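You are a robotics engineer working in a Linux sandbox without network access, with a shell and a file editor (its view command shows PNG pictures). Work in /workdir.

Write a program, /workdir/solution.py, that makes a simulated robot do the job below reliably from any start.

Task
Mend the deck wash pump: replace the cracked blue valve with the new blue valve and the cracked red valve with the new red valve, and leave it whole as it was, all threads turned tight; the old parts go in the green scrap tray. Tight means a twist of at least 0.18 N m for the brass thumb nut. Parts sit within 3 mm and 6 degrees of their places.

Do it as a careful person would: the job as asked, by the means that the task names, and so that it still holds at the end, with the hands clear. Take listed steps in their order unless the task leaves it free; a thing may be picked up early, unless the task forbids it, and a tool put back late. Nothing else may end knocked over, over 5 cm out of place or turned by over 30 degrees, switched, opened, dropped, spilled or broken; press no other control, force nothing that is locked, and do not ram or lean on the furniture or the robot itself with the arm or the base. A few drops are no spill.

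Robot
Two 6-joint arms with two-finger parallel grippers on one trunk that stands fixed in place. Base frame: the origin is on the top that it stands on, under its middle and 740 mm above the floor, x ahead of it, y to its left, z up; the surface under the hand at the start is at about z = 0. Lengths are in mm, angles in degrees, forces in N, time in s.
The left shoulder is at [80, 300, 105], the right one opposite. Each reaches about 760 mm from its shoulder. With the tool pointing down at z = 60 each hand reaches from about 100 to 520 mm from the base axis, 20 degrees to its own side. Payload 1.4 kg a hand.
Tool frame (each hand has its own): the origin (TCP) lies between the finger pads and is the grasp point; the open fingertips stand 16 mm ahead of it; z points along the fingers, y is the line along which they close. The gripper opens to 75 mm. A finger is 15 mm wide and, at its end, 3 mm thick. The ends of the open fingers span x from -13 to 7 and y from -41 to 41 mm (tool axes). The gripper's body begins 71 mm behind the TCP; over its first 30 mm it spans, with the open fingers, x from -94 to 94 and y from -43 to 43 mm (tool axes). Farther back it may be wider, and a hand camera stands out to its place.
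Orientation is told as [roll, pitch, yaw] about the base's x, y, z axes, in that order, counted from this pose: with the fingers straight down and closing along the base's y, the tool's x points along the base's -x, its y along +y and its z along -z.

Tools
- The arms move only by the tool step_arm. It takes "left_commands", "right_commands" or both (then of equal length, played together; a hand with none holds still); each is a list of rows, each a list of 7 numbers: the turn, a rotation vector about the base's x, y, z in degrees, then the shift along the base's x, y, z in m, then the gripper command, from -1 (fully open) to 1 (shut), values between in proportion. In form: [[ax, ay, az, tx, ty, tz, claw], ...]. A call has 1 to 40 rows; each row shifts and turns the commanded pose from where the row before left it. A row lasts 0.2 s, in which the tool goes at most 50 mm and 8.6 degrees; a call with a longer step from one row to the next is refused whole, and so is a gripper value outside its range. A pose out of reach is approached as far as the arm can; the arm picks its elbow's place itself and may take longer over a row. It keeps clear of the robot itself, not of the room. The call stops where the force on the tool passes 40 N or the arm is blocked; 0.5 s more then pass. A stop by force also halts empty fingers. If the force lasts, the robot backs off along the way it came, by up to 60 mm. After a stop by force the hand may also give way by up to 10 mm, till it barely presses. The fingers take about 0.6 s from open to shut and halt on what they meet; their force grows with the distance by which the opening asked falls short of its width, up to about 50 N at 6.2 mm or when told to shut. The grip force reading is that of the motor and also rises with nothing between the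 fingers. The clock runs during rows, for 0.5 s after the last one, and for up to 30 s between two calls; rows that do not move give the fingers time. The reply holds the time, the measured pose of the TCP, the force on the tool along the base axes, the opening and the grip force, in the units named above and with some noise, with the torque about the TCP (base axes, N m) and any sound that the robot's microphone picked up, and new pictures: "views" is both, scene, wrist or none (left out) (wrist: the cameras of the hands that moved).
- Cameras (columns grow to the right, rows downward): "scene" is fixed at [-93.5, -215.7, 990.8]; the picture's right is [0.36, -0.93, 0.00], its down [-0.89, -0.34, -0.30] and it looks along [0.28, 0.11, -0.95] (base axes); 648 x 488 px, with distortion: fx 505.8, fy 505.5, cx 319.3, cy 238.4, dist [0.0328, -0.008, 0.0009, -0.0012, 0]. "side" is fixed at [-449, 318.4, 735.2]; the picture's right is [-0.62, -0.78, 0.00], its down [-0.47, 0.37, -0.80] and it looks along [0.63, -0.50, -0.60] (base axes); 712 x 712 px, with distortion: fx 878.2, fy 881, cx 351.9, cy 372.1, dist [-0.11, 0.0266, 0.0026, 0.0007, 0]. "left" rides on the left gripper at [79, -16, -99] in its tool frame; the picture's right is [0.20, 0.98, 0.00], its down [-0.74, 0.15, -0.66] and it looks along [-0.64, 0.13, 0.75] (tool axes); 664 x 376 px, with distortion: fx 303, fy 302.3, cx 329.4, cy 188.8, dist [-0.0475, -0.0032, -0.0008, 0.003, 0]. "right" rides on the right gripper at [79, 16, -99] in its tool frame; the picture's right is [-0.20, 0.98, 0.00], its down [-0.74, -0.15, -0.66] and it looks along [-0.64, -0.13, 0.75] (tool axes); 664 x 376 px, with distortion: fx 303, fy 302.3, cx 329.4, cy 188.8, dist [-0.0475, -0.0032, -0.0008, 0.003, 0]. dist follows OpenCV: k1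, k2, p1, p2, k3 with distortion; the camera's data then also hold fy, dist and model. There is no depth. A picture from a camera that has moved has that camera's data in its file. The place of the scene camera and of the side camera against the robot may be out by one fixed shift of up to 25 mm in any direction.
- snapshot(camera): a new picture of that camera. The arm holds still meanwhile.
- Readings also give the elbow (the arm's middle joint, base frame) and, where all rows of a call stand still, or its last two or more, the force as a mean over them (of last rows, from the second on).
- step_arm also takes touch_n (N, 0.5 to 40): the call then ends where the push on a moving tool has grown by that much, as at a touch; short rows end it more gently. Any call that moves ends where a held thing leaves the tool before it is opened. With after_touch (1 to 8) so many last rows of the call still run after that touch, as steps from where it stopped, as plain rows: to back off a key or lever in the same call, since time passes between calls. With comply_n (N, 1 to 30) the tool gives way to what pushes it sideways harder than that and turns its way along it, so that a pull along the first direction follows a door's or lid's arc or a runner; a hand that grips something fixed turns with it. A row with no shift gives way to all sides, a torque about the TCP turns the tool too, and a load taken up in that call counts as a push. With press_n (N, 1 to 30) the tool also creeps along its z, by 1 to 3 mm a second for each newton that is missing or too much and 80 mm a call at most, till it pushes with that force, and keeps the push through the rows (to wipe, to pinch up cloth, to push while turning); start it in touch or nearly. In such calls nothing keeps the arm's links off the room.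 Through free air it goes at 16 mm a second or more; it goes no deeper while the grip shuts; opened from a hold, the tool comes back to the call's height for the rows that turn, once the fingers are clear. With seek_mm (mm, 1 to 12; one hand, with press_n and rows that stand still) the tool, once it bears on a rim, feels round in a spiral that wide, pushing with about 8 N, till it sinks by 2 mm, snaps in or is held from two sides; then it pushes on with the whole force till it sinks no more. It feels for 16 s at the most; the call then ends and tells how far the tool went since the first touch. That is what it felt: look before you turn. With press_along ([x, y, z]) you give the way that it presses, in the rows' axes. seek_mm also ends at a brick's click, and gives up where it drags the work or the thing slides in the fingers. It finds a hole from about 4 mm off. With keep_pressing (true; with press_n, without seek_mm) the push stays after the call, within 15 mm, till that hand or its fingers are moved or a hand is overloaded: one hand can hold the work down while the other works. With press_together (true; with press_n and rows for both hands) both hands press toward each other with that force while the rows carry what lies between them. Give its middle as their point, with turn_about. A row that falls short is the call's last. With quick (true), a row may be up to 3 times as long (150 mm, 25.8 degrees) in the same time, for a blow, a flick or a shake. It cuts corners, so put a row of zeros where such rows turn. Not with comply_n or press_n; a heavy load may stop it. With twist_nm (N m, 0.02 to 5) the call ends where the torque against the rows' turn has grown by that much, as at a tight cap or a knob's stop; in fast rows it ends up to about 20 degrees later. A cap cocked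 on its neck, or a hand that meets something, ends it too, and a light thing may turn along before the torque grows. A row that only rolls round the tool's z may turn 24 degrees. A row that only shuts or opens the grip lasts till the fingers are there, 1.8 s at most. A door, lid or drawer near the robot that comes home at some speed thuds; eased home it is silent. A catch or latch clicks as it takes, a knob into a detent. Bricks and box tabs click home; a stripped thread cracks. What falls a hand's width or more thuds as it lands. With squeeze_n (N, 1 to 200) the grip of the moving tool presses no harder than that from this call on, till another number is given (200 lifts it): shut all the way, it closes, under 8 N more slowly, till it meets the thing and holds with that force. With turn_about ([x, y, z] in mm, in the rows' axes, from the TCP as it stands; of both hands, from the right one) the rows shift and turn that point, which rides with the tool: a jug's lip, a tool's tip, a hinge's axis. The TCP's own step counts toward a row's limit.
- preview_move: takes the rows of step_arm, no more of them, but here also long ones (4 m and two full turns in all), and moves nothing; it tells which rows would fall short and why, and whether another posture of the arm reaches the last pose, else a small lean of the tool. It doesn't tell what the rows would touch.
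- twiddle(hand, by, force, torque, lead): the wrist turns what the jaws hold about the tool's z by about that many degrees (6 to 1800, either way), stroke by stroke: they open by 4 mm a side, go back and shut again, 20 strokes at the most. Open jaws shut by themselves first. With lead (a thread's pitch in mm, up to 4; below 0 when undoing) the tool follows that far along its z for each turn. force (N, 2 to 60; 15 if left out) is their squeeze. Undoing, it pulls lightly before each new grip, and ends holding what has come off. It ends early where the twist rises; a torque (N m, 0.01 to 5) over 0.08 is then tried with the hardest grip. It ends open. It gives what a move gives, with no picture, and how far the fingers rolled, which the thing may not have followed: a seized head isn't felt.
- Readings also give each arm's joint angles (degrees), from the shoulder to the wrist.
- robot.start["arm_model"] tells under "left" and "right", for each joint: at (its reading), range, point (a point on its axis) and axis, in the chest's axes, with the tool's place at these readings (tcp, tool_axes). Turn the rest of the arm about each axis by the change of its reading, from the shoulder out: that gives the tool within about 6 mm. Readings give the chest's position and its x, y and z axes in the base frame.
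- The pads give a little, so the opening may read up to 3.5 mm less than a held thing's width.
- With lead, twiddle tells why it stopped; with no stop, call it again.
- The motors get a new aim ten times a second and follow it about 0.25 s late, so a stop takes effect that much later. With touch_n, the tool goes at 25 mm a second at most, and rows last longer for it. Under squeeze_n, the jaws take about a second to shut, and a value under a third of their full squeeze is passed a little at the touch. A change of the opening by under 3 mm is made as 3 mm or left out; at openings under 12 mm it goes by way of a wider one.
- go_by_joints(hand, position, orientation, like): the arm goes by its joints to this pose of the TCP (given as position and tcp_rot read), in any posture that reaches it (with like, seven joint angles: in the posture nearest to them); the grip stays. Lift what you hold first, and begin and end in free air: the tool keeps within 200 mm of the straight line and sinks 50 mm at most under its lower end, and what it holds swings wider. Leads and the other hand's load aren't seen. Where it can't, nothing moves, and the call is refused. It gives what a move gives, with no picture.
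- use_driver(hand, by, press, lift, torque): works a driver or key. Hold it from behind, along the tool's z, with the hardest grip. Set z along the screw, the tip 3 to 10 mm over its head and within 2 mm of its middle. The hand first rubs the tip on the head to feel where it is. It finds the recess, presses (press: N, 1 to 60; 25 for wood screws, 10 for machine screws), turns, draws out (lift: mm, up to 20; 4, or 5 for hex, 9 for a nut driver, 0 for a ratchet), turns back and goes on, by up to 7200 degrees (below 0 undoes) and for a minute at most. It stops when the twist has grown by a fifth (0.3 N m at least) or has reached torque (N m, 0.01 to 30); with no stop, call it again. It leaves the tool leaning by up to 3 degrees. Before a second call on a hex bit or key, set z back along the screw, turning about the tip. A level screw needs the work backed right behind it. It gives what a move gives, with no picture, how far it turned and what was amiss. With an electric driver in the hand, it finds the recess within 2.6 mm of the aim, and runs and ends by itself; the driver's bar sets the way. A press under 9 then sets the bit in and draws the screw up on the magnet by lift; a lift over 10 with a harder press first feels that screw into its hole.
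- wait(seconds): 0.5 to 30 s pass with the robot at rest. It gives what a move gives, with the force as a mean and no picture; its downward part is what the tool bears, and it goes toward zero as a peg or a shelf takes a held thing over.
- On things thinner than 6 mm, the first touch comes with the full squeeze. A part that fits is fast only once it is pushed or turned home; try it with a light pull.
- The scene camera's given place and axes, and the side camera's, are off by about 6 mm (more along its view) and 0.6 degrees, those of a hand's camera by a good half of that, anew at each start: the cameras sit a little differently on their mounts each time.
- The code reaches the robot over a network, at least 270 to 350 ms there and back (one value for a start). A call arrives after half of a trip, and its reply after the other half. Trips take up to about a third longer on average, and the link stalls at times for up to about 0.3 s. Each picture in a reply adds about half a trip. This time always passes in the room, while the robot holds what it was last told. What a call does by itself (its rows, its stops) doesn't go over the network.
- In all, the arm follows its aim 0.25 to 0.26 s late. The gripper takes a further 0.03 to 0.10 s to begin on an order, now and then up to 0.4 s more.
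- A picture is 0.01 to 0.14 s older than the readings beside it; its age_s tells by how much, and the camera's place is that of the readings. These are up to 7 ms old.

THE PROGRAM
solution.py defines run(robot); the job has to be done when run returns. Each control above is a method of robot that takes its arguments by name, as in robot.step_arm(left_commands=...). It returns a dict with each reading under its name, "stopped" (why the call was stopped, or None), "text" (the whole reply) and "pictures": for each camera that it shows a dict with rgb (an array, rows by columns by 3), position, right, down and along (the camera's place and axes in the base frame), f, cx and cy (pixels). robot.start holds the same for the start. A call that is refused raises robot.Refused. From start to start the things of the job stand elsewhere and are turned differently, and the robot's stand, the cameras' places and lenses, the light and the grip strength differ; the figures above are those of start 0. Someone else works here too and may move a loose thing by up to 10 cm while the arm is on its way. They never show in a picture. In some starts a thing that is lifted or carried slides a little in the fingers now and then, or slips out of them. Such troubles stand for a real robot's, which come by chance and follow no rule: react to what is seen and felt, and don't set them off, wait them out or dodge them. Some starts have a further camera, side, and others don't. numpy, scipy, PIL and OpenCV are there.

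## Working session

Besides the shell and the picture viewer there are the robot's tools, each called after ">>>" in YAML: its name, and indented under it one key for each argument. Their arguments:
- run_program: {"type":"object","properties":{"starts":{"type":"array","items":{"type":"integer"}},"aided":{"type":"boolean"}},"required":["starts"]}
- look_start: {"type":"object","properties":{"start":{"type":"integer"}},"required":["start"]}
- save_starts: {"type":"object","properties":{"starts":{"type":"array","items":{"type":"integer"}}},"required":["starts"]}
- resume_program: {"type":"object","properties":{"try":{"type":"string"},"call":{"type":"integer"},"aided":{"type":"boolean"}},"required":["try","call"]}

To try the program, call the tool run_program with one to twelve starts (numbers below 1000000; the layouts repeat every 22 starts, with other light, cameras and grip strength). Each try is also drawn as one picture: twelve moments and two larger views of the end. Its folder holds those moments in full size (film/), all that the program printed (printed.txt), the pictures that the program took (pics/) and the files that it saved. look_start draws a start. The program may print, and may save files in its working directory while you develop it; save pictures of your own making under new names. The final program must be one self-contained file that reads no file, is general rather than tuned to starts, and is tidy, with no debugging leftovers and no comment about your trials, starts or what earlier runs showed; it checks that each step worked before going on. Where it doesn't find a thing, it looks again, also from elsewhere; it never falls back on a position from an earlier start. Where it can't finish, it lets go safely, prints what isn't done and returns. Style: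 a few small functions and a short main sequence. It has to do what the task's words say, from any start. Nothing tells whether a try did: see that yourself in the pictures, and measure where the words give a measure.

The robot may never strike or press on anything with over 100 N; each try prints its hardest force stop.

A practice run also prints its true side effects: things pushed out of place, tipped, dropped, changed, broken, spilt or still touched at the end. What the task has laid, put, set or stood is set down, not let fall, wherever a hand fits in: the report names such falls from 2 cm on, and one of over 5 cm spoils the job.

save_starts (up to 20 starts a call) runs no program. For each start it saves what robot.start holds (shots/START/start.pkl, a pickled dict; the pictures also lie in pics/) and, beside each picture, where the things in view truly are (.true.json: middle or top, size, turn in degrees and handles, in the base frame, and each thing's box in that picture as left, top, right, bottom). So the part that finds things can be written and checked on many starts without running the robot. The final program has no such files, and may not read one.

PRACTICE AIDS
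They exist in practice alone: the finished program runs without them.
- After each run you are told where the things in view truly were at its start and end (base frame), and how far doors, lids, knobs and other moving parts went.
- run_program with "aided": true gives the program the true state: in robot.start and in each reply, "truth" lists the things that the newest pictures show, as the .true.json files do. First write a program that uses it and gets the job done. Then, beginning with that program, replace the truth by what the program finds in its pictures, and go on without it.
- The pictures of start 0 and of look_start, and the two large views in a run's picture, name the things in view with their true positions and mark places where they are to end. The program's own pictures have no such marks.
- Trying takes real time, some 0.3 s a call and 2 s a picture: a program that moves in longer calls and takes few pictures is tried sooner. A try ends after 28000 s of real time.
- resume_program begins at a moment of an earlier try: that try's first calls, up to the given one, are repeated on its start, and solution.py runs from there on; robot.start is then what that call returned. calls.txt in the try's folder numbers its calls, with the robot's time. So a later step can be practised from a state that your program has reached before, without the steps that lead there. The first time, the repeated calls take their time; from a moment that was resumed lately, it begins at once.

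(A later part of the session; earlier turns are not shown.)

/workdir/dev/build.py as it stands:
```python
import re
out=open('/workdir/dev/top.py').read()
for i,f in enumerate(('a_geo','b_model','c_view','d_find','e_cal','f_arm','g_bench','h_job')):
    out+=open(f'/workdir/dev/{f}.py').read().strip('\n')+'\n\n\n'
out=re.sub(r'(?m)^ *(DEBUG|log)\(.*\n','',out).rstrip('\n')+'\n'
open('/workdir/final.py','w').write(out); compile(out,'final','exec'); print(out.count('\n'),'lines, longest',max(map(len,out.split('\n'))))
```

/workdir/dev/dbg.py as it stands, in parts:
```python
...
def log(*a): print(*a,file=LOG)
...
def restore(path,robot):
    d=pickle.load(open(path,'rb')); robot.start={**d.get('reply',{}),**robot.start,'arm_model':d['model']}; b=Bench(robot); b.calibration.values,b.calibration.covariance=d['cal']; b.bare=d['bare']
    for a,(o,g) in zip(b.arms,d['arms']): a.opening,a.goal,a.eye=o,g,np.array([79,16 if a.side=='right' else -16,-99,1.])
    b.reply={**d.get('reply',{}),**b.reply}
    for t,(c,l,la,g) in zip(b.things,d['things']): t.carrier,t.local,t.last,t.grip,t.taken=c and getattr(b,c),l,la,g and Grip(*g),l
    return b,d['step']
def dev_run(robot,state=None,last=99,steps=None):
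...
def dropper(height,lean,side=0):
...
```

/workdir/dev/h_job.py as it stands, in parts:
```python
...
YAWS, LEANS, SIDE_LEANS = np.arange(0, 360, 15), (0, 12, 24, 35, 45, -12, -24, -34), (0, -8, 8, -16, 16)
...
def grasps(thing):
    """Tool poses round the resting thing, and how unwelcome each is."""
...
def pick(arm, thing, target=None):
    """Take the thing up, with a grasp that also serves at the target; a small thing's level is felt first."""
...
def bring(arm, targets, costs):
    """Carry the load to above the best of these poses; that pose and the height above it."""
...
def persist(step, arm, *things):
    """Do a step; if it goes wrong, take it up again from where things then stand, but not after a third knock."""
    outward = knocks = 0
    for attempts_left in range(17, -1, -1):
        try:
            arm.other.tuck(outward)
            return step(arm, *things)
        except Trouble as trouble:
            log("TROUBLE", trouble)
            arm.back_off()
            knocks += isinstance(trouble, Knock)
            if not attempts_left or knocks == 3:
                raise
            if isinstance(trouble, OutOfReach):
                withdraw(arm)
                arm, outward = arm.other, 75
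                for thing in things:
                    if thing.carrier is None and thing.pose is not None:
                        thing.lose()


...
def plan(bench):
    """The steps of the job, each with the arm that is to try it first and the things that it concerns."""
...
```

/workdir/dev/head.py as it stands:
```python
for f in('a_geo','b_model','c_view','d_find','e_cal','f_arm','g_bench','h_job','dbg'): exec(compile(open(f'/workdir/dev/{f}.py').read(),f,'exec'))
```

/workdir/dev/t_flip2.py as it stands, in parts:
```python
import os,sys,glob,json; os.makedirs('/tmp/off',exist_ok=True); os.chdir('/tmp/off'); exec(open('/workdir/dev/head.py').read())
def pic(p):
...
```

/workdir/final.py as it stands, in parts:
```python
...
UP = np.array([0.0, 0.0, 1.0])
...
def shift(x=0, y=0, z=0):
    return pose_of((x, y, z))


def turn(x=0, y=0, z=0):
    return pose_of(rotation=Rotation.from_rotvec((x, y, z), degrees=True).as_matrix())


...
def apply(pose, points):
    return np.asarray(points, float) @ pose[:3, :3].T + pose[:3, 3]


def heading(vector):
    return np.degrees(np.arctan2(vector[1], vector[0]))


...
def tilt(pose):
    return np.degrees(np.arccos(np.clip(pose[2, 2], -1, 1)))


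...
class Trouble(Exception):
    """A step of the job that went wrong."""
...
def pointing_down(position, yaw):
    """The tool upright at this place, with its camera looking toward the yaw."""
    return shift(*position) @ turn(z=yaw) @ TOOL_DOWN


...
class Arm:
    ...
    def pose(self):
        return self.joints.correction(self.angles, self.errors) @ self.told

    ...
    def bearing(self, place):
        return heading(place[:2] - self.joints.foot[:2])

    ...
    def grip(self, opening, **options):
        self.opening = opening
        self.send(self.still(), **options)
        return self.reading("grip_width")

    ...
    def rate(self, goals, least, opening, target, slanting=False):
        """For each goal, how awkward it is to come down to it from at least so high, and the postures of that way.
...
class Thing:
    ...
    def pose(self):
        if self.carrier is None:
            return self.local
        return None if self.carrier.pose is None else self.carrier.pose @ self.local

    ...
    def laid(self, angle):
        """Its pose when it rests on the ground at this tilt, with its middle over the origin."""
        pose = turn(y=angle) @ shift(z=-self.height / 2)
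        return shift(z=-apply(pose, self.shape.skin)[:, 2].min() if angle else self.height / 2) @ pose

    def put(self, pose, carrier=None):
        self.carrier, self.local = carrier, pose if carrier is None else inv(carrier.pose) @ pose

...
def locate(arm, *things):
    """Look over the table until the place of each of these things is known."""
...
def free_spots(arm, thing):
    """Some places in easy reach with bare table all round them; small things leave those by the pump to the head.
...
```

View /tmp/waits.png

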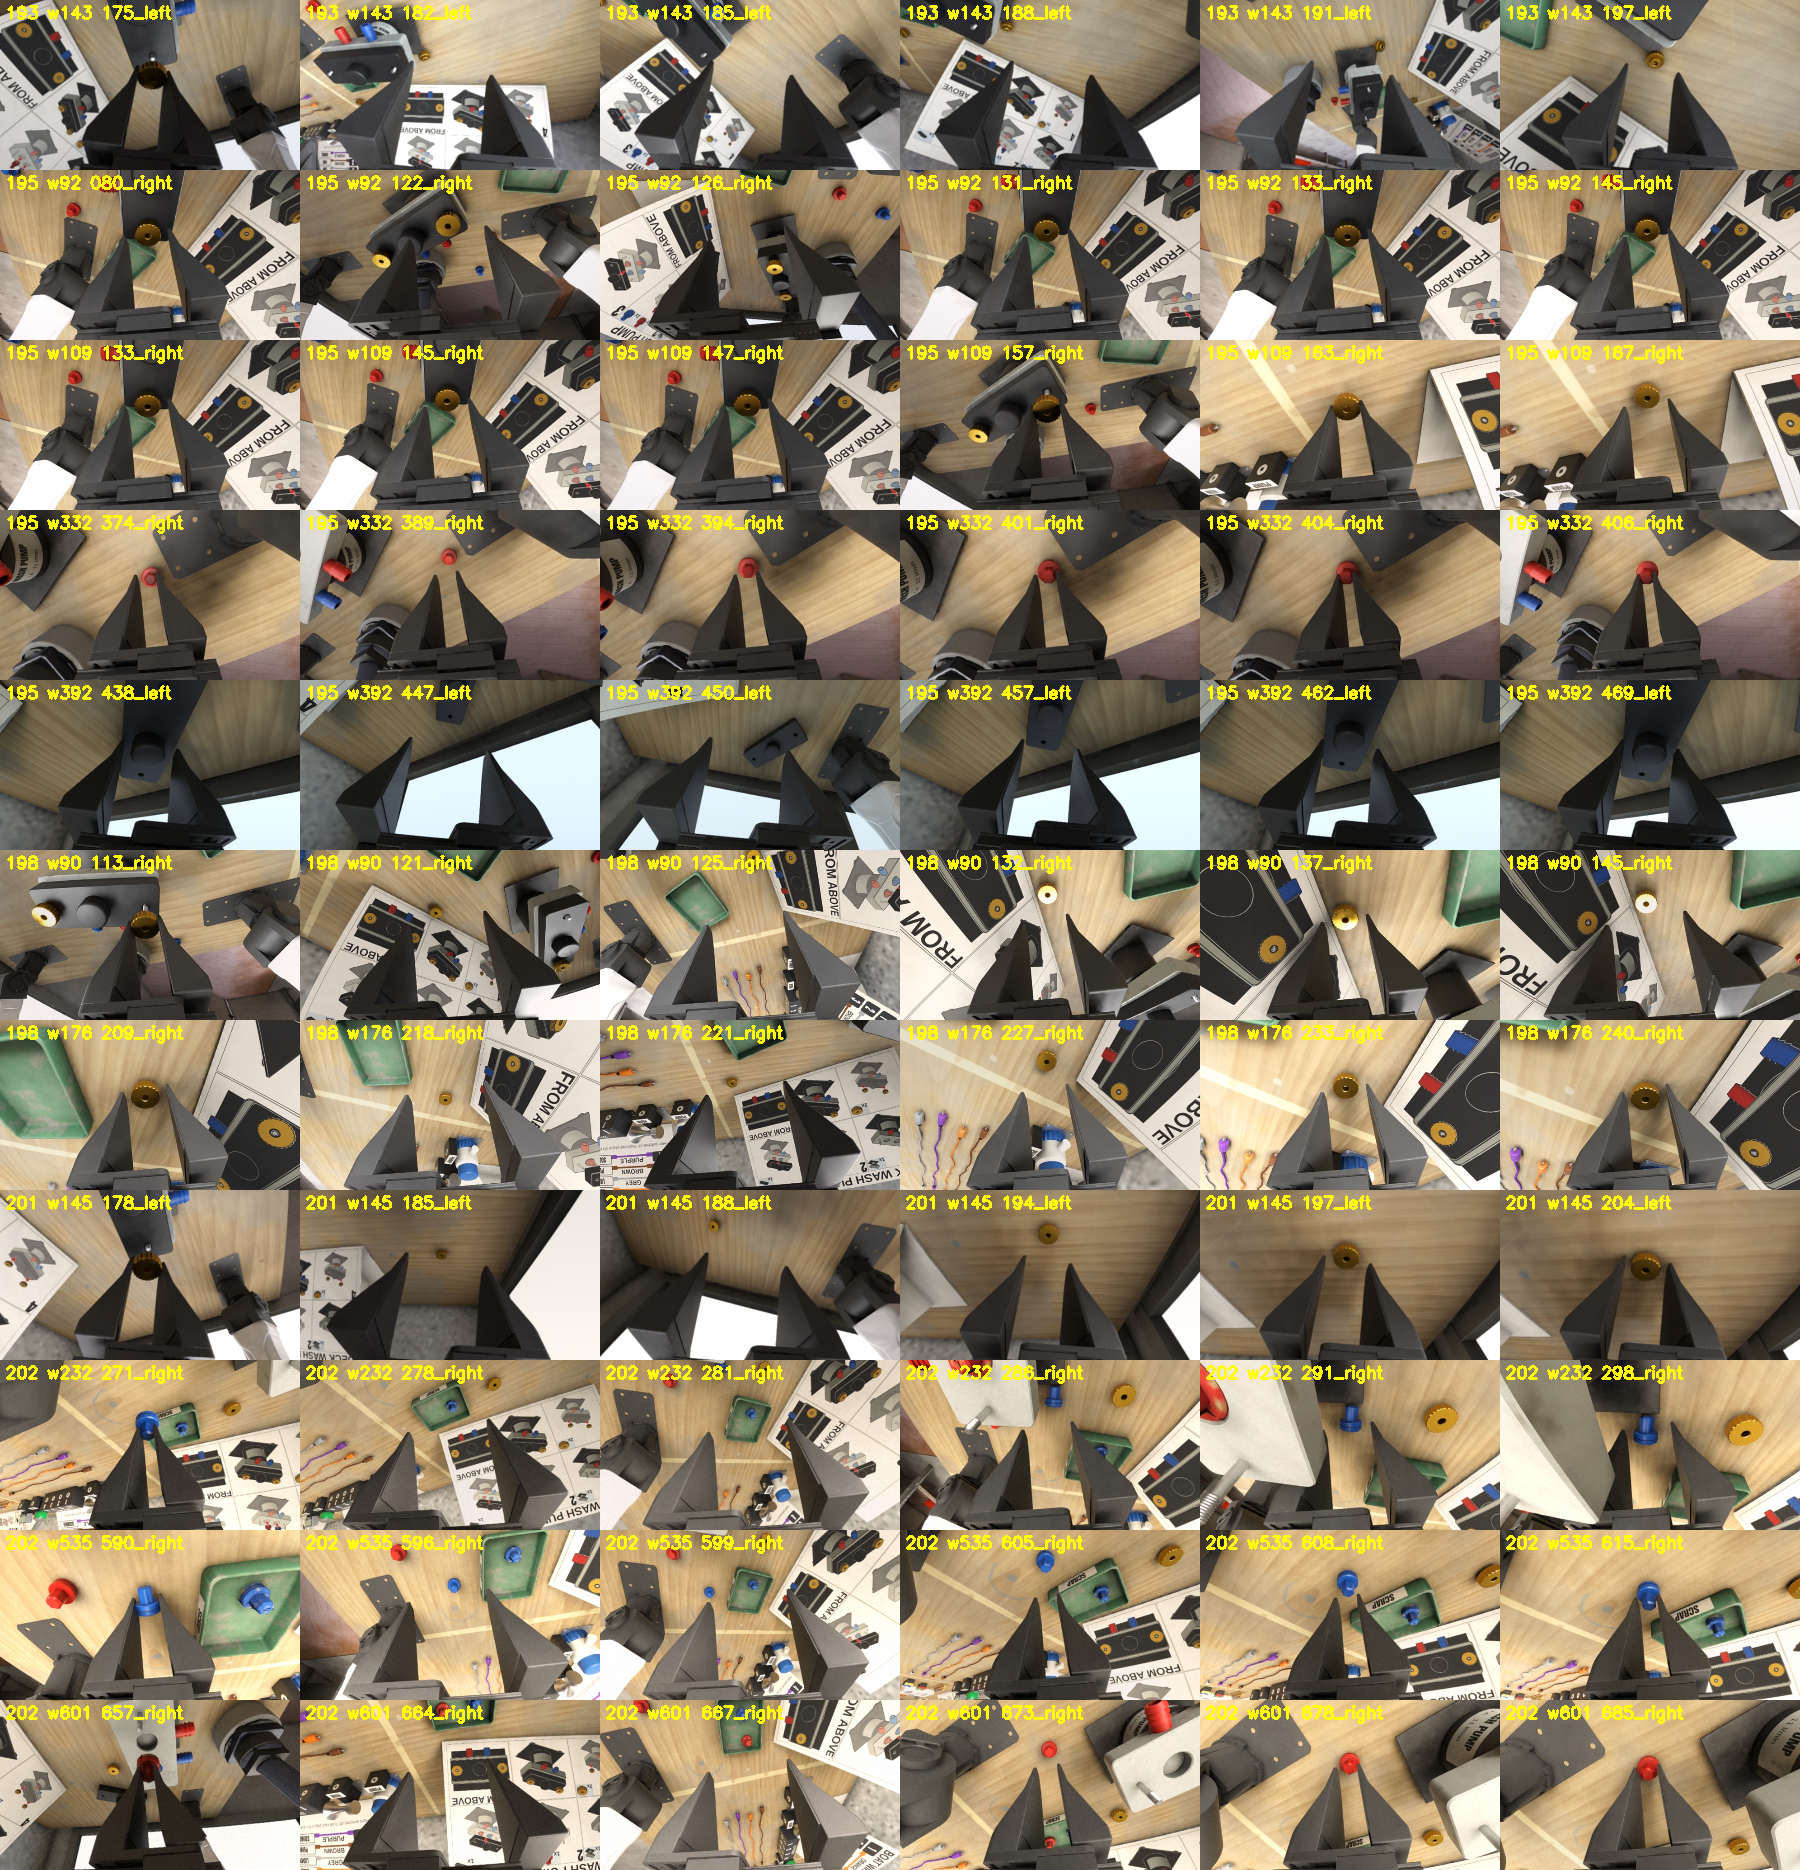

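```bash
cd /workdir; cat > dev/t_right.py <<'E'
import os,sys,glob,json; os.makedirs('/tmp/off',exist_ok=True); os.chdir('/tmp/off'); exec(open('/workdir/dev/head.py').read())
class R: start={}; Refused=KeyError
b,_=restore('/workdir/runs/046_start180/state3.pkl',R()); arm=b.right; v=b.new[0]
b.head.put(shift(200,170)@turn(z=0)); b.nuts[0].put(shift(260,90))
for spot in ((215,-270),(280,-350),(250,-330)):
    out=[]
    for yaw in range(0,360,30):
        v.put(shift(*spot)@turn(z=yaw)@v.laid(90)); v.grip=v.grips[1]
        goals,costs=grasps(v); keep_=np.abs(goals[:,2,1])<0.01; goals,costs=goals[keep_],costs[keep_]
        awk=arm.rate(shift(z=-2.5)@goals,30,v.grip.opening,v)[0]; k=np.argmin(costs+awk)
        steep=lambda g: np.degrees(np.arcsin(-g[:3,2]@v.pose[:3,2]))
        out.append(f"{yaw}:{steep(goals[k]):.0f}/{max([steep(g) for g,a in zip(goals,awk) if a<np.inf],default=-99):.0f}({(costs+awk)[k]:.0f})")
    print(spot,'bearing',round(arm.bearing(np.array(spot))),' '.join(out),flush=True)
E
time python dev/t_right.py; grep -n "def set_down" -A12 dev/h_job.py;  grep -n "def fetch" -A20 dev/h_job.py
```

```text
(215, -270) bearing 11 0:12/24(25) 30:12/24(29) 60:12/24(26) 90:24/34(24) 120:35/45(22) 150:12/24(24) 180:0/0(30) 210:0/12(34) 240:44/45(22) 270:34/44(20) 300:12/24(26) 330:12/24(26)
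(280, -350) bearing -13 0:24/24(21) 30:12/24(23) 60:12/34(23) 90:35/45(16) 120:45/45(14) 150:45/45(15) 180:35/45(16) 210:45/45(13) 240:45/45(14) 270:34/34(16) 300:34/34(17) 330:24/24(19)
(250, -330) bearing -9 0:12/34(24) 30:12/24(26) 60:12/24(23) 90:35/45(17) 120:45/45(16) 150:12/44(23) 180:12/34(23) 210:44/44(20) 240:45/45(15) 270:34/34(16) 300:34/34(18) 330:34/34(20)
207:def set_down(arm, places, carrier=None, righting=False):
208-    """Put the load down at the best of these places, in a way that it can rest in or else as upright as may be."""
209-    def manageable(tilts):
210-        ways = map(thing.laid, {sign * angle for angle in tilts for sign in (-1, 1)})
211-        return [laid for laid in ways if tilt(laid @ inv(thing.local)) > 130]
212-
213-    thing = arm.load
214-    ways = not righting and manageable((0, *thing.tilts)) or manageable(range(0, 181, 10))
215-    target, lift = bring(arm, [shift(*place) @ turn(z=yaw) @ laid for laid in ways for place in places for yaw in YAWS],
216-                         [tilt(laid) / 3 + rank / 4 for laid in ways for rank in range(len(places)) for _ in YAWS])
217-    arm.settle(shift(z=30) @ target @ inv(thing.local), 2)
218-    view = snapshot(arm)
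219-    sight_load(arm, view)
235:def fetch(arm, thing, target=None):
236-    """Get the thing into the hand with a hold that serves at the target; to that end it may be stood elsewhere first."""
237-    def serves():
238-        if thing.shape is NUT:
239-            return tilt(thing.local) > 174
240-        holds = np.array([turn(z=yaw) for yaw in yaws_in_place(thing)]) @ inv(thing.local)
241-        return awkwardness(arm, thing, holds, target).min() < np.inf
242-
243-    for _ in range(6):
244-        locate(arm, thing)
245-        if arm.load is thing and not thing.toppled and serves():
246-            return
247-        if arm.load is thing:
248-            set_down(arm, free_spots(arm, thing), righting=thing.toppled)
249-        else:
250-            pick(arm, thing, target)
251-    raise Trouble(f"the {thing.name} will not stand up")
252-
253-
254-def line_up(arm, local, height):
255-    """Hold the load at this height over a pose on the pump, as seen in one picture of both; the tool's pose down there."""
real	0m14.547s
user	0m13.719s
sys	0m0.836s
```

```bash
cd /workdir; mkdir -p dev/old11; cp dev/[a-h]_*.py dev/old11/; python - <<'E'
def sub(p,old,new):
    s=open(p).read(); assert s.count(old)==1,(p,old,s.count(old)); open(p,'w').write(s.replace(old,new))
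sub('dev/h_job.py','''def set_down(arm, places, carrier=None, righting=False):
''','''def righting_costs(arm, thing, targets):
    """For each pose from which the load would fall on its side, how hard it then is to take with the hand leaning far."""
    falls = [35 < tilt(target) < 155 for target in targets]
    lies = [(*apply(target, thing.height / 2 * UP)[:2], heading(-target[:, 2])) for target in itertools.compress(targets, falls)]
    costs = np.zeros(len(targets))
    if lies:
        lies, which = np.unique(np.round(lies), axis=0, return_inverse=True)
        hands = [pointing_down((x, y, 20), yaw) @ turn(y=-40) for x, y, yaw in lies]
        costs[falls] = np.minimum(arm.rate(hands, 30, thing.grips[1].opening, thing)[0], 16)[which.ravel()] / 2
    return costs


def set_down(arm, places, carrier=None, righting=False):
''')
sub('dev/h_job.py','''    target, lift = bring(arm, [shift(*place) @ turn(z=yaw) @ laid for laid in ways for place in places for yaw in YAWS],
                         [tilt(laid) / 3 + rank / 4 for laid in ways for rank in range(len(places)) for _ in YAWS])
''','''    targets = [shift(*place) @ turn(z=yaw) @ laid for laid in ways for place in places for yaw in YAWS]
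    costs = np.array([tilt(laid) / 3 + rank / 4 for laid in ways for rank in range(len(places)) for _ in YAWS])
    target, lift = bring(arm, targets, costs + righting_costs(arm, thing, targets) if righting else costs)
''')
E
cat >> dev/dbg.py <<'E'
def poor_grasp(arm,thing):
    global LEANS
    locate(arm,thing); log('LIES',round(tilt(thing.pose)),thing.middle,round(heading(thing.pose[:,2])))
    if thing.toppled and arm.load is not thing:
        leans,LEANS=LEANS,(0,)
        try: pick(arm,thing)
        finally: LEANS=leans
def right_test(b):
    v,r=b.new[0],b.right
    return plan(b)[:2]+[s for h,l,sd in ((60,45,15),(50,45,-15),(70,45,15)) for s in ((dropper(h,l,sd),r,v),(poor_grasp,r,v),(take,r,v))]+[(park,r,v)]
E
cat > dev/t_right2.py <<'E'
import os,sys,glob,json; os.makedirs('/tmp/off',exist_ok=True); os.chdir('/tmp/off'); exec(open('/workdir/dev/head.py').read())
class R: start={}; Refused=KeyError
b,_=restore('/workdir/runs/046_start180/state3.pkl',R()); arm=b.right; v=b.new[0]; v.grip=v.grips[1]
v.carrier,v.local=arm,turn(y=90)
places=np.array([(215,-270,0.),(280,-350,0)])
T=[shift(*p)@turn(z=y)@v.laid(a) for a in (60,-60,20) for p in places for y in YAWS]
t=time.time(); c=righting_costs(arm,v,T); print(c.reshape(-1,24).round(0).astype(int),time.time()-t)
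print(righting_costs(arm,v,T[-5:]))
E
python dev/t_right2.py; python dev/build.py; cat > solution.py <<'E'
for f in('a_geo','b_model','c_view','d_find','e_cal','f_arm','g_bench','h_job','dbg'): exec(compile(open(f'/workdir/dev/{f}.py').read().replace('range(17, -1, -1)','range(3, -1, -1)'),f,'exec'))
def run(robot): dev_run(robot,steps=right_test)
E
```

```text
[[8 8 8 8 8 8 8 7 7 8 8 8 8 8 8 8 8 4 5 8 8 8 8 8]
 [8 8 8 8 8 5 3 2 2 2 2 3 2 2 2 2 2 3 8 8 8 8 8 8]
 [8 8 8 8 8 4 5 8 8 8 8 8 8 8 8 8 8 8 8 7 7 8 8 8]
 [2 2 2 2 2 3 8 8 8 8 8 8 8 8 8 8 8 5 3 2 2 2 2 3]
 [0 0 0 0 0 0 0 0 0 0 0 0 0 0 0 0 0 0 0 0 0 0 0 0]
 [0 0 0 0 0 0 0 0 0 0 0 0 0 0 0 0 0 0 0 0 0 0 0 0]] 0.7256031036376953
[0. 0. 0. 0. 0.]
1872 lines, longest 130
```

```bash
cd /workdir; sed -i 's/pointing_down((x, y, 20), yaw) @ turn(y=-40)/pointing_down((x, y, 20), yaw) @ turn(y=-35)/' dev/h_job.py; python dev/t_right2.py | head -2; python dev/build.py
```

```text
[[8 8 8 8 8 8 8 6 6 8 8 8 8 8 8 8 7 4 5 8 8 8 8 8]
 [8 8 8 8 8 3 2 2 2 2 2 2 2 2 2 2 2 2 8 8 8 8 8 8]
1872 lines, longest 130
```

>>> run_program:
  starts: [180,178,173]
  aided: true

```text
start 180: the program ran to its end; ended at 758 s after 432 calls; force stops 0; side effects: none; picture: runs/049_start180/film.png
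truly, at the start (base frame, mm): deck wash pump middle [168.0, -39.0, 65.0], turned -84.0 degrees; new blue valve middle [176.0, -230.0, 13.0], turned -76.0 degrees; new red valve middle [127.0, -169.0, 13.0], turned -83.0 degrees; black pump head middle [170.0, -39.0, 120.0], turned -84.0 degrees; brass thumb nut middle [165.0, 19.0, 130.0], turned -84.0 degrees; brass thumb nut middle [176.0, -96.0, 130.0], turned -84.0 degrees; green scrap tray top [296.0, -231.0, 4.0], turned 86.0 degrees; green scrap tray middle [296.0, -231.0, 13.0], turned -94.0 degrees; brown plug middle [342.0, -523.0, 7.0], turned 0.0 degrees; purple plug middle [256.0, -523.0, 7.0], turned 0.0 degrees; orange plug middle [299.0, -547.0, 7.0], turned 0.0 degrees; pump leaflet middle [501.0, -89.0, 133.0], turned -99.0 degrees; grey plug middle [213.0, -547.0, 7.0], turned 0.0 degrees
truly, at the end (base frame, mm): deck wash pump middle [168.0, -39.0, 65.0], turned -84.0 degrees; new blue valve middle [299.0, -112.0, 13.0], turned -17.0 degrees; new red valve middle [127.0, -169.0, 13.0], turned -83.0 degrees; black pump head middle [170.0, -39.0, 120.0], turned -84.0 degrees; brass thumb nut middle [165.0, 19.0, 130.0], turned -84.0 degrees; brass thumb nut middle [176.0, -96.0, 130.0], turned -84.0 degrees; green scrap tray top [296.0, -231.0, 4.0], turned 86.0 degrees; green scrap tray middle [296.0, -231.0, 13.0], turned -94.0 degrees; purple plug middle [256.0, -523.0, 7.0], turned 0.0 degrees; grey plug middle [213.0, -547.0, 7.0], turned 0.0 degrees; brown plug middle [342.0, -523.0, 7.0], turned 0.0 degrees; orange plug middle [299.0, -547.0, 7.0], turned 0.0 degrees; pump leaflet middle [501.0, -89.0, 133.0], turned -99.0 degrees
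FAILED step 2 le "dbg", line 54, in drop
  File "dbg", line 51, in take
  File "h_job", line 264, in fetch
<run_path>.Trouble: the new blue valve will not stand up

start 178: the program ran to its end; ended at 852 s after 426 calls; force stops 0; side effects: none; picture: runs/049_start178/film.png
truly, at the start (base frame, mm): deck wash pump middle [165.0, -8.0, 65.0], turned -108.0 degrees; new blue valve middle [6.0, -152.0, 13.0], turned -59.0 degrees; new red valve middle [94.0, -155.0, 13.0], turned -72.0 degrees; black pump head middle [168.0, -9.0, 120.0], turned -108.0 degrees; brass thumb nut middle [185.0, 46.0, 130.0], turned -108.0 degrees; brass thumb nut middle [150.0, -64.0, 130.0], turned -108.0 degrees; green scrap tray top [181.0, -183.0, 4.0], turned 90.0 degrees; green scrap tray middle [181.0, -183.0, 13.0], turned -90.0 degrees; pump leaflet middle [402.0, -96.0, 133.0], turned -78.0 degrees; brown plug middle [292.0, -523.0, 7.0], turned 0.0 degrees; purple plug middle [206.0, -523.0, 7.0], turned 0.0 degrees; orange plug middle [249.0, -547.0, 7.0], turned 0.0 degrees; grey plug middle [163.0, -547.0, 7.0], turned 0.0 degrees
truly, at the end (base frame, mm): deck wash pump middle [165.0, -8.0, 65.0], turned -108.0 degrees; new blue valve middle [289.0, -299.0, 13.0], turned -4.0 degrees; new red valve middle [94.0, -155.0, 13.0], turned -72.0 degrees; black pump head middle [168.0, -9.0, 120.0], turned -108.0 degrees; brass thumb nut middle [185.0, 46.0, 130.0], turned -108.0 degrees; brass thumb nut middle [150.0, -64.0, 130.0], turned -108.0 degrees; green scrap tray top [181.0, -183.0, 4.0], turned 90.0 degrees; green scrap tray middle [181.0, -183.0, 13.0], turned -90.0 degrees; pump leaflet middle [402.0, -96.0, 133.0], turned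 -78.0 degrees; purple plug middle [206.0, -523.0, 7.0], turned 0.0 degrees; brown plug middle [292.0, -523.0, 7.0], turned 0.0 degrees; orange plug middle [249.0, -547.0, 7.0], turned 0.0 degrees; grey plug middle [163.0, -547.0, 7.0], turned 0.0 degrees
FAILED step 2 le "dbg", line 54, in drop
  File "dbg", line 51, in take
  File "h_job", line 264, in fetch
<run_path>.Trouble: the new blue valve will not stand up

start 173: the program ran to its end; ended at 828 s after 417 calls; force stops 0; side effects: none; picture: runs/049_start173/film.png
truly, at the start (base frame, mm): deck wash pump middle [151.0, -48.0, 65.0], turned -73.0 degrees; new blue valve middle [-61.0, -136.0, 13.0], turned -109.0 degrees; new red valve middle [46.0, -176.0, 13.0], turned -67.0 degrees; black pump head middle [154.0, -47.0, 120.0], turned -73.0 degrees; brass thumb nut middle [137.0, 8.0, 130.0], turned -73.0 degrees; brass thumb nut middle [171.0, -103.0, 130.0], turned -73.0 degrees; green scrap tray top [181.0, -258.0, 4.0], turned 74.0 degrees; green scrap tray middle [181.0, -258.0, 13.0], turned -106.0 degrees; brown plug middle [292.0, -523.0, 7.0], turned 0.0 degrees; pump leaflet middle [408.0, 0.0, 133.0], turned -93.0 degrees; orange plug middle [249.0, -547.0, 7.0], turned 0.0 degrees; purple plug middle [206.0, -523.0, 7.0], turned 0.0 degrees; grey plug middle [163.0, -547.0, 7.0], turned 0.0 degrees
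truly, at the end (base frame, mm): deck wash pump middle [151.0, -48.0, 65.0], turned -73.0 degrees; new blue valve middle [300.0, -290.0, 13.0], turned 119.0 degrees; new red valve middle [46.0, -176.0, 13.0], turned -67.0 degrees; black pump head middle [154.0, -47.0, 120.0], turned -73.0 degrees; brass thumb nut middle [137.0, 8.0, 130.0], turned -73.0 degrees; brass thumb nut middle [171.0, -103.0, 130.0], turned -73.0 degrees; green scrap tray top [181.0, -258.0, 4.0], turned 74.0 degrees; green scrap tray middle [181.0, -258.0, 13.0], turned -106.0 degrees; purple plug middle [206.0, -523.0, 7.0], turned 0.0 degrees; brown plug middle [292.0, -523.0, 7.0], turned 0.0 degrees; orange plug middle [249.0, -547.0, 7.0], turned 0.0 degrees; grey plug middle [163.0, -547.0, 7.0], turned 0.0 degrees; pump leaflet middle [408.0, 0.0, 133.0], turned -93.0 degrees
FAILED step 2 le "dbg", line 54, in drop
  File "dbg", line 51, in take
  File "h_job", line 264, in fetch
<run_path>.Trouble: the new blue valve will not stand up
```

```bash
cd /workdir; cp dev/final_048.py solution.py; for r in runs/049_*; do echo $r; grep -E "^(STEP|LIES|set down|TROUBLE|DROPPED|pick)" $r/out.txt | cut -c1-130; done
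```

```text
runs/049_start173
STEP 0 get_bearings 
STEP 1 locate new red valve
STEP 2 drop new blue valve
set down new blue valve [ 0.17  2.25 -2.39] tilt 0.0
set down new blue valve [-0.42  0.26 -1.03] tilt 0.0
set down new blue valve [ 0.24 -0.16 -1.6 ] tilt 0.0
TROUBLE the new blue valve will not stand up
set down new blue valve [ 0.89  1.48 -2.08] tilt 0.0
set down new blue valve [-0.3   0.42 -1.82] tilt 0.0
set down new blue valve [-0.77  0.84 -1.62] tilt 0.0
TROUBLE the new blue valve will not stand up
set down new blue valve [ 0.11  0.81 -1.88] tilt 0.0
set down new blue valve [-0.1   0.05 -1.28] tilt 0.0
TROUBLE the new blue valve is not where it was
set down new blue valve [ 0.13 -0.24 -2.2 ] tilt 0.0
set down new blue valve [ 0.17 -0.55 -1.45] tilt 0.0
set down new blue valve [ 0.06 -0.26 -1.92] tilt 0.0
TROUBLE the new blue valve will not stand up
runs/049_start178
STEP 0 get_bearings 
STEP 1 locate new red valve
STEP 2 drop new blue valve
set down new blue valve [-0.29  1.38 -3.52] tilt 0.0
set down new blue valve [-0.13 -0.54 -2.64] tilt 0.0
set down new blue valve [ 0.45 -0.1  -3.28] tilt 0.0
TROUBLE the new blue valve will not stand up
set down new blue valve [-0.88  0.27 -3.75] tilt 0.0
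set down new blue valve [ 1.41  0.33 -3.29] tilt 0.0
set down new blue valve [ 1.58  0.94 -3.79] tilt 0.0
TROUBLE the new blue valve will not stand up
set down new blue valve [ 1.08 -0.44 -2.79] tilt 0.0
set down new blue valve [-0.68 -0.95 -2.71] tilt 0.0
set down new blue valve [ 0.25 -0.81 -3.21] tilt 0.0
TROUBLE the new blue valve will not stand up
set down new blue valve [-0.29  0.75 -3.41] tilt 0.0
set down new blue valve [ 0.28  0.46 -2.72] tilt 0.0
set down new blue valve [-0.29 -0.4  -3.43] tilt 0.0
TROUBLE the new blue valve will not stand up
runs/049_start180
STEP 0 get_bearings 
STEP 1 locate new red valve
STEP 2 drop new blue valve
set down new blue valve [ 0.26  1.15 -2.04] tilt 0.0
set down new blue valve [-0.36  1.22 -2.24] tilt 0.0
set down new blue valve [-1.54 -0.5  -1.55] tilt 0.0
TROUBLE the new blue valve will not stand up
set down new blue valve [-0.39  0.12 -1.53] tilt 0.0
set down new blue valve [-1.77  0.56 -2.43] tilt 0.0
set down new blue valve [-0.39 -0.71 -1.81] tilt 0.0
TROUBLE the new blue valve will not stand up
set down new blue valve [ 0.35 -0.74 -1.73] tilt 0.0
set down new blue valve [ 0.61  1.23 -0.99] tilt 0.0
set down new blue valve [-0.31  1.02 -1.55] tilt 0.0
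TROUBLE the new blue valve will not stand up
set down new blue valve [ 0.88 -0.37 -1.69] tilt 0.0
set down new blue valve [-1.4   0.3  -1.33] tilt 0.0
set down new blue valve [ 0.19 -1.3  -1.46] tilt 0.0
TROUBLE the new blue valve will not stand up
```

```bash
cd /workdir; cat >> dev/dbg.py <<'E'
def lift_up(arm,thing):
    locate(arm,thing)
    if arm.load is not thing: pick(arm,thing)
def stand_up(arm,thing):
    for _ in range(6):
        locate(arm,thing)
        if arm.load is thing: set_down(arm,free_spots(arm,thing),righting=thing.toppled)
        else:
            log('LIES',round(tilt(thing.pose)),thing.middle,round(heading(thing.pose[:,2])))
            if not thing.toppled: return
            if NCALL[0]>215: raise RuntimeError('out of test time')
            pick(arm,thing)
    raise Trouble('will not stand up')
def right_test(b):
    v,r=b.new[1],b.right
    return plan(b)[:2]+[(lift_up,r,v),(dropper(80,45,15),r,v),(poor_grasp,r,v),(stand_up,r,v)]
E
cat > solution.py <<'E'
for f in('a_geo','b_model','c_view','d_find','e_cal','f_arm','g_bench','h_job','dbg'): exec(compile(open(f'/workdir/dev/{f}.py').read().replace('range(17, -1, -1)','range(2, -1, -1)'),f,'exec'))
def run(robot): dev_run(robot,steps=right_test,last=98)
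E
```

```text
(no output)
```

>>> run_program:
  starts: [180,178,173,174,176,179]
  aided: true

```text
start 180: the program ran to its end; ended at 278 s after 144 calls; force stops 0; side effects: none; picture: runs/050_start180/film.png
truly, at the start (base frame, mm): deck wash pump middle [168.0, -39.0, 65.0], turned -84.0 degrees; new blue valve middle [176.0, -230.0, 13.0], turned -76.0 degrees; new red valve middle [127.0, -169.0, 13.0], turned -83.0 degrees; black pump head middle [170.0, -39.0, 120.0], turned -84.0 degrees; brass thumb nut middle [165.0, 19.0, 130.0], turned -84.0 degrees; brass thumb nut middle [176.0, -96.0, 130.0], turned -84.0 degrees; green scrap tray top [296.0, -231.0, 4.0], turned 86.0 degrees; green scrap tray middle [296.0, -231.0, 13.0], turned -94.0 degrees; brown plug middle [342.0, -523.0, 7.0], turned 0.0 degrees; purple plug middle [256.0, -523.0, 7.0], turned 0.0 degrees; orange plug middle [299.0, -547.0, 7.0], turned 0.0 degrees; pump leaflet middle [501.0, -89.0, 133.0], turned -99.0 degrees; grey plug middle [213.0, -547.0, 7.0], turned 0.0 degrees
truly, at the end (base frame, mm): deck wash pump middle [168.0, -39.0, 65.0], turned -84.0 degrees; new blue valve middle [176.0, -230.0, 13.0], turned -76.0 degrees; new red valve middle [294.0, -51.0, 13.0], turned -106.0 degrees; black pump head middle [170.0, -39.0, 120.0], turned -84.0 degrees; brass thumb nut middle [165.0, 19.0, 130.0], turned -84.0 degrees; brass thumb nut middle [176.0, -96.0, 130.0], turned -84.0 degrees; green scrap tray top [296.0, -231.0, 4.0], turned 86.0 degrees; pump leaflet middle [502.0, -89.0, 133.0], turned -99.0 degrees; green scrap tray middle [296.0, -231.0, 13.0], turned -94.0 degrees
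done

start 178: the program ran to its end; ended at 388 s after 190 calls; force stops 0; side effects: none; picture: runs/050_start178/film.png
truly, at the start (base frame, mm): deck wash pump middle [165.0, -8.0, 65.0], turned -108.0 degrees; new blue valve middle [6.0, -152.0, 13.0], turned -59.0 degrees; new red valve middle [94.0, -155.0, 13.0], turned -72.0 degrees; black pump head middle [168.0, -9.0, 120.0], turned -108.0 degrees; brass thumb nut middle [185.0, 46.0, 130.0], turned -108.0 degrees; brass thumb nut middle [150.0, -64.0, 130.0], turned -108.0 degrees; green scrap tray top [181.0, -183.0, 4.0], turned 90.0 degrees; green scrap tray middle [181.0, -183.0, 13.0], turned -90.0 degrees; pump leaflet middle [402.0, -96.0, 133.0], turned -78.0 degrees; brown plug middle [292.0, -523.0, 7.0], turned 0.0 degrees; purple plug middle [206.0, -523.0, 7.0], turned 0.0 degrees; orange plug middle [249.0, -547.0, 7.0], turned 0.0 degrees; grey plug middle [163.0, -547.0, 7.0], turned 0.0 degrees
truly, at the end (base frame, mm): deck wash pump middle [165.0, -8.0, 65.0], turned -108.0 degrees; new blue valve middle [6.0, -152.0, 13.0], turned -59.0 degrees; new red valve middle [290.0, -330.0, 13.0], turned 88.0 degrees; black pump head middle [168.0, -9.0, 120.0], turned -108.0 degrees; brass thumb nut middle [185.0, 46.0, 130.0], turned -108.0 degrees; brass thumb nut middle [150.0, -64.0, 130.0], turned -108.0 degrees; green scrap tray top [181.0, -183.0, 4.0], turned 90.0 degrees; green scrap tray middle [181.0, -183.0, 13.0], turned -90.0 degrees; brown plug middle [292.0, -523.0, 7.0], turned 0.0 degrees; purple plug middle [206.0, -523.0, 7.0], turned 0.0 degrees; pump leaflet middle [402.0, -96.0, 133.0], turned -78.0 degrees; orange plug middle [249.0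, -547.0, 7.0], turned 0.0 degrees; grey plug middle [163.0, -547.0, 7.0], turned 0.0 degrees
FAILED step 3 ile "dbg", line 54, in drop
  File "dbg", line 51, in take
  File "h_job", line 264, in fetch
<run_path>.Trouble: the new red valve will not stand up

start 173: the program ran to its end; ended at 319 s after 151 calls; force stops 0; side effects: none; picture: runs/050_start173/film.png
truly, at the start (base frame, mm): deck wash pump middle [151.0, -48.0, 65.0], turned -73.0 degrees; new blue valve middle [-61.0, -136.0, 13.0], turned -109.0 degrees; new red valve middle [46.0, -176.0, 13.0], turned -67.0 degrees; black pump head middle [154.0, -47.0, 120.0], turned -73.0 degrees; brass thumb nut middle [137.0, 8.0, 130.0], turned -73.0 degrees; brass thumb nut middle [171.0, -103.0, 130.0], turned -73.0 degrees; green scrap tray top [181.0, -258.0, 4.0], turned 74.0 degrees; green scrap tray middle [181.0, -258.0, 13.0], turned -106.0 degrees; brown plug middle [292.0, -523.0, 7.0], turned 0.0 degrees; pump leaflet middle [408.0, 0.0, 133.0], turned -93.0 degrees; orange plug middle [249.0, -547.0, 7.0], turned 0.0 degrees; purple plug middle [206.0, -523.0, 7.0], turned 0.0 degrees; grey plug middle [163.0, -547.0, 7.0], turned 0.0 degrees
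truly, at the end (base frame, mm): deck wash pump middle [151.0, -48.0, 65.0], turned -73.0 degrees; new blue valve middle [-61.0, -136.0, 13.0], turned -109.0 degrees; new red valve middle [362.0, -314.0, 13.0], turned -9.0 degrees; black pump head middle [154.0, -47.0, 120.0], turned -73.0 degrees; brass thumb nut middle [137.0, 8.0, 130.0], turned -73.0 degrees; brass thumb nut middle [171.0, -103.0, 130.0], turned -73.0 degrees; green scrap tray top [181.0, -258.0, 4.0], turned 74.0 degrees; green scrap tray middle [181.0, -258.0, 13.0], turned -106.0 degrees; brown plug middle [292.0, -523.0, 7.0], turned 0.0 degrees; orange plug middle [249.0, -547.0, 7.0], turned 0.0 degrees; purple plug middle [206.0, -523.0, 7.0], turned 0.0 degrees; pump leaflet middle [408.0, 0.0, 133.0], turned -93.0 degrees; grey plug middle [163.0, -547.0, 7.0], turned 0.0 degrees
done

start 174: the program ran to its end; ended at 153 s after 78 calls; force stops 0; side effects: none; picture: runs/050_start174/film.png
truly, at the start (base frame, mm): deck wash pump middle [142.0, -27.0, 65.0], turned -106.0 degrees; new blue valve middle [-46.0, -161.0, 13.0], turned -120.0 degrees; new red valve middle [98.0, -152.0, 13.0], turned -95.0 degrees; black pump head middle [145.0, -28.0, 120.0], turned -106.0 degrees; brass thumb nut middle [161.0, 28.0, 130.0], turned -106.0 degrees; brass thumb nut middle [129.0, -84.0, 130.0], turned -106.0 degrees; green scrap tray top [195.0, -213.0, 4.0], turned 93.0 degrees; green scrap tray middle [195.0, -213.0, 13.0], turned -87.0 degrees; brown plug middle [292.0, -523.0, 7.0], turned 0.0 degrees; pump leaflet middle [422.0, 7.0, 133.0], turned -83.0 degrees; orange plug middle [249.0, -547.0, 7.0], turned 0.0 degrees; purple plug middle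 [206.0, -523.0, 7.0], turned 0.0 degrees; grey plug middle [163.0, -547.0, 7.0], turned 0.0 degrees
truly, at the end (base frame, mm): deck wash pump middle [142.0, -27.0, 65.0], turned -106.0 degrees; new blue valve middle [-46.0, -161.0, 13.0], turned -120.0 degrees; new red valve middle [357.0, -279.0, 13.0], turned -65.0 degrees; black pump head middle [145.0, -28.0, 120.0], turned -106.0 degrees; brass thumb nut middle [161.0, 28.0, 130.0], turned -106.0 degrees; brass thumb nut middle [129.0, -84.0, 130.0], turned -106.0 degrees; green scrap tray top [195.0, -213.0, 4.0], turned 93.0 degrees; green scrap tray middle [195.0, -213.0, 13.0], turned -87.0 degrees; purple plug middle [206.0, -523.0, 7.0], turned 0.0 degrees; brown plug middle [292.0, -523.0, 7.0], turned 0.0 degrees; orange plug middle [249.0, -547.0, 7.0], turned 0.0 degrees; grey plug middle [163.0, -547.0, 7.0], turned 0.0 degrees; pump leaflet middle [422.0, 7.0, 133.0], turned -83.0 degrees
done

start 176: the program ran to its end; ended at 293 s after 139 calls; force stops 0; side effects: none; picture: runs/050_start176/film.png
truly, at the start (base frame, mm): deck wash pump middle [199.0, -50.0, 65.0], turned -107.0 degrees; new blue valve middle [1.0, -126.0, 13.0], turned -89.0 degrees; new red valve middle [63.0, -74.0, 13.0], turned -58.0 degrees; black pump head middle [201.0, -50.0, 120.0], turned -107.0 degrees; brass thumb nut middle [218.0, 5.0, 130.0], turned -107.0 degrees; brass thumb nut middle [184.0, -106.0, 130.0], turned -107.0 degrees; green scrap tray top [241.0, -246.0, 4.0], turned 109.0 degrees; green scrap tray middle [241.0, -246.0, 13.0], turned -71.0 degrees; pump leaflet middle [467.0, -85.0, 133.0], turned -75.0 degrees; brown plug middle [342.0, -523.0,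 7.0], turned 0.0 degrees; purple plug middle [256.0, -523.0, 7.0], turned 0.0 degrees; orange plug middle [299.0, -547.0, 7.0], turned 0.0 degrees; grey plug middle [213.0, -547.0, 7.0], turned 0.0 degrees
truly, at the end (base frame, mm): deck wash pump middle [199.0, -50.0, 65.0], turned -107.0 degrees; new blue valve middle [1.0, -126.0, 13.0], turned -89.0 degrees; new red valve middle [374.0, -226.0, 10.0], turned 95.0 degrees; black pump head middle [201.0, -50.0, 120.0], turned -107.0 degrees; brass thumb nut middle [218.0, 5.0, 130.0], turned -107.0 degrees; brass thumb nut middle [184.0, -106.0, 130.0], turned -107.0 degrees; green scrap tray top [241.0, -246.0, 4.0], turned 109.0 degrees; pump leaflet middle [468.0, -85.0, 133.0], turned -75.0 degrees; green scrap tray middle [241.0, -246.0, 13.0], turned -71.0 degrees; brown plug middle [342.0, -523.0, 7.0], turned 0.0 degrees; purple plug middle [256.0, -523.0, 7.0], turned 0.0 degrees; orange plug middle [299.0, -547.0, 7.0], turned 0.0 degrees; grey plug middle [213.0, -547.0, 7.0], turned 0.0 degrees
FAILED step 4 ine 529, in persist
  File "dbg", line 145, in poor_grasp
  File "h_job", line 139, in pick
<run_path>.Trouble: the new red valve is not where it was

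start 179: the program ran to its end; ended at 523 s after 262 calls; force stops 0; side effects: none; picture: runs/050_start179/film.png
truly, at the start (base frame, mm): deck wash pump middle [145.0, -24.0, 65.0], turned -103.0 degrees; new blue valve middle [30.0, -169.0, 13.0], turned -84.0 degrees; new red valve middle [125.0, -158.0, 13.0], turned -57.0 degrees; black pump head middle [148.0, -24.0, 120.0], turned -103.0 degrees; brass thumb nut middle [160.0, 32.0, 130.0], turned -103.0 degrees; brass thumb nut middle [135.0, -81.0, 130.0], turned -103.0 degrees; green scrap tray top [233.0, -264.0, 4.0], turned 107.0 degrees; green scrap tray middle [233.0, -264.0, 13.0], turned -73.0 degrees; pump leaflet middle [475.0, -155.0, 133.0], turned -86.0 degrees; brown plug middle [342.0, -523.0, 7.0], turned 0.0 degrees; purple plug middle [256.0, -523.0, 7.0], turned 0.0 degrees; orange plug middle [299.0, -547.0, 7.0], turned 0.0 degrees; grey plug middle [213.0, -547.0, 7.0], turned 0.0 degrees
truly, at the end (base frame, mm): deck wash pump middle [145.0, -24.0, 65.0], turned -103.0 degrees; new blue valve middle [30.0, -169.0, 13.0], turned -84.0 degrees; new red valve middle [241.0, -140.0, 13.0], turned -78.0 degrees; black pump head middle [148.0, -24.0, 120.0], turned -103.0 degrees; brass thumb nut middle [160.0, 32.0, 130.0], turned -103.0 degrees; brass thumb nut middle [135.0, -81.0, 130.0], turned -103.0 degrees; green scrap tray top [233.0, -264.0, 4.0], turned 107.0 degrees; green scrap tray middle [233.0, -264.0, 13.0], turned -73.0 degrees; pump leaflet middle [475.0, -155.0, 133.0], turned -86.0 degrees; purple plug middle [256.0, -523.0, 7.0], turned 0.0 degrees; brown plug middle [342.0, -523.0, 7.0], turned 0.0 degrees; grey plug middle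 [213.0, -547.0, 7.0], turned 0.0 degrees; orange plug middle [299.0, -547.0, 7.0], turned 0.0 degrees
FAILED step 3 ile "dbg", line 54, in drop
  File "dbg", line 51, in take
  File "h_job", line 264, in fetch
<run_path>.Trouble: the new red valve will not stand up
```

```bash
cd /workdir; cp dev/final_048.py solution.py; for r in runs/050_*; do echo $r; grep -E "^(STEP [2-9]|LIES|set down|TROUBLE|DROPPED|pick)" $r/out.txt | cut -c1-130; done
```

```text
runs/050_start173
STEP 2 lift_up new red valve
STEP 3 drop new red valve
DROPPED new red valve
STEP 4 poor_grasp new red valve
LIES 110 [ 300.74 -285.44   10.9 ] 165
STEP 5 stand_up new red valve
set down new red valve [ 1.17  0.32 22.24] tilt 80.0
TROUBLE the new red valve met something on its way down
set down new red valve [-0.88  2.18  0.05] tilt 80.0
LIES 110 [ 345.95 -299.48   10.91] 123
set down new red valve [ 1.53 -0.49 -0.52] tilt 29.999999999999993
LIES 0 [ 359.09 -311.96   13.82] 142
runs/050_start174
STEP 2 lift_up new red valve
STEP 3 drop new red valve
DROPPED new red valve
STEP 4 poor_grasp new red valve
LIES 0 [ 353.8  -281.23   11.88] 79
STEP 5 stand_up new red valve
LIES 0 [ 353.8  -281.23   11.88] 79
runs/050_start176
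STEP 2 lift_up new red valve
STEP 3 drop new red valve
DROPPED new red valve
STEP 4 poor_grasp new red valve
LIES 110 [ 398.57 -263.53   10.67] 41
TROUBLE the right hand finds no way in for the new red valve
LIES 110 [ 409.21 -258.63   10.94] 41
TROUBLE the left hand finds no way in for the new red valve
LIES 110 [ 399.44 -264.71   10.19] 44
TROUBLE the new red valve is not where it was
runs/050_start178
STEP 2 lift_up new red valve
STEP 3 drop new red valve
TROUBLE the new red valve has left the fingers
TROUBLE the fingers do not feel the new red valve where it seems to be
set down new red valve [-0.68  0.28 -3.05] tilt 0.0
set down new red valve [ 0.11 -0.47 -2.79] tilt 0.0
set down new red valve [-0.91 -0.55 -2.95] tilt 0.0
TROUBLE the new red valve will not stand up
runs/050_start179
STEP 2 lift_up new red valve
STEP 3 drop new red valve
TROUBLE the new red valve has left the fingers
set down new red valve [2.37 1.03 0.13] tilt 29.999999999999993
set down new red valve [ 0.2   1.69 -1.09] tilt 0.0
set down new red valve [-1.01  0.76 -1.36] tilt 0.0
TROUBLE the new red valve will not stand up
set down new red valve [-0.67 -0.27 -1.48] tilt 0.0
set down new red valve [-0.56 -0.34 -1.51] tilt 0.0
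set down new red valve [-0.37 -0.58 -1.37] tilt 0.0
TROUBLE the new red valve will not stand up
runs/050_start180
STEP 2 lift_up new red valve
STEP 3 drop new red valve
DROPPED new red valve
STEP 4 poor_grasp new red valve
LIES 110 [ 298.2  -116.07   10.79] -159
STEP 5 stand_up new red valve
set down new red valve [ 0.16 -2.21  2.75] tilt 89.99999999999999
LIES 90 [293.34 -49.95  12.05] -75
set down new red valve [ 0.52  3.08 -0.1 ] tilt 20.00000000000001
LIES 0 [293.19 -49.57  12.8 ] 79
```

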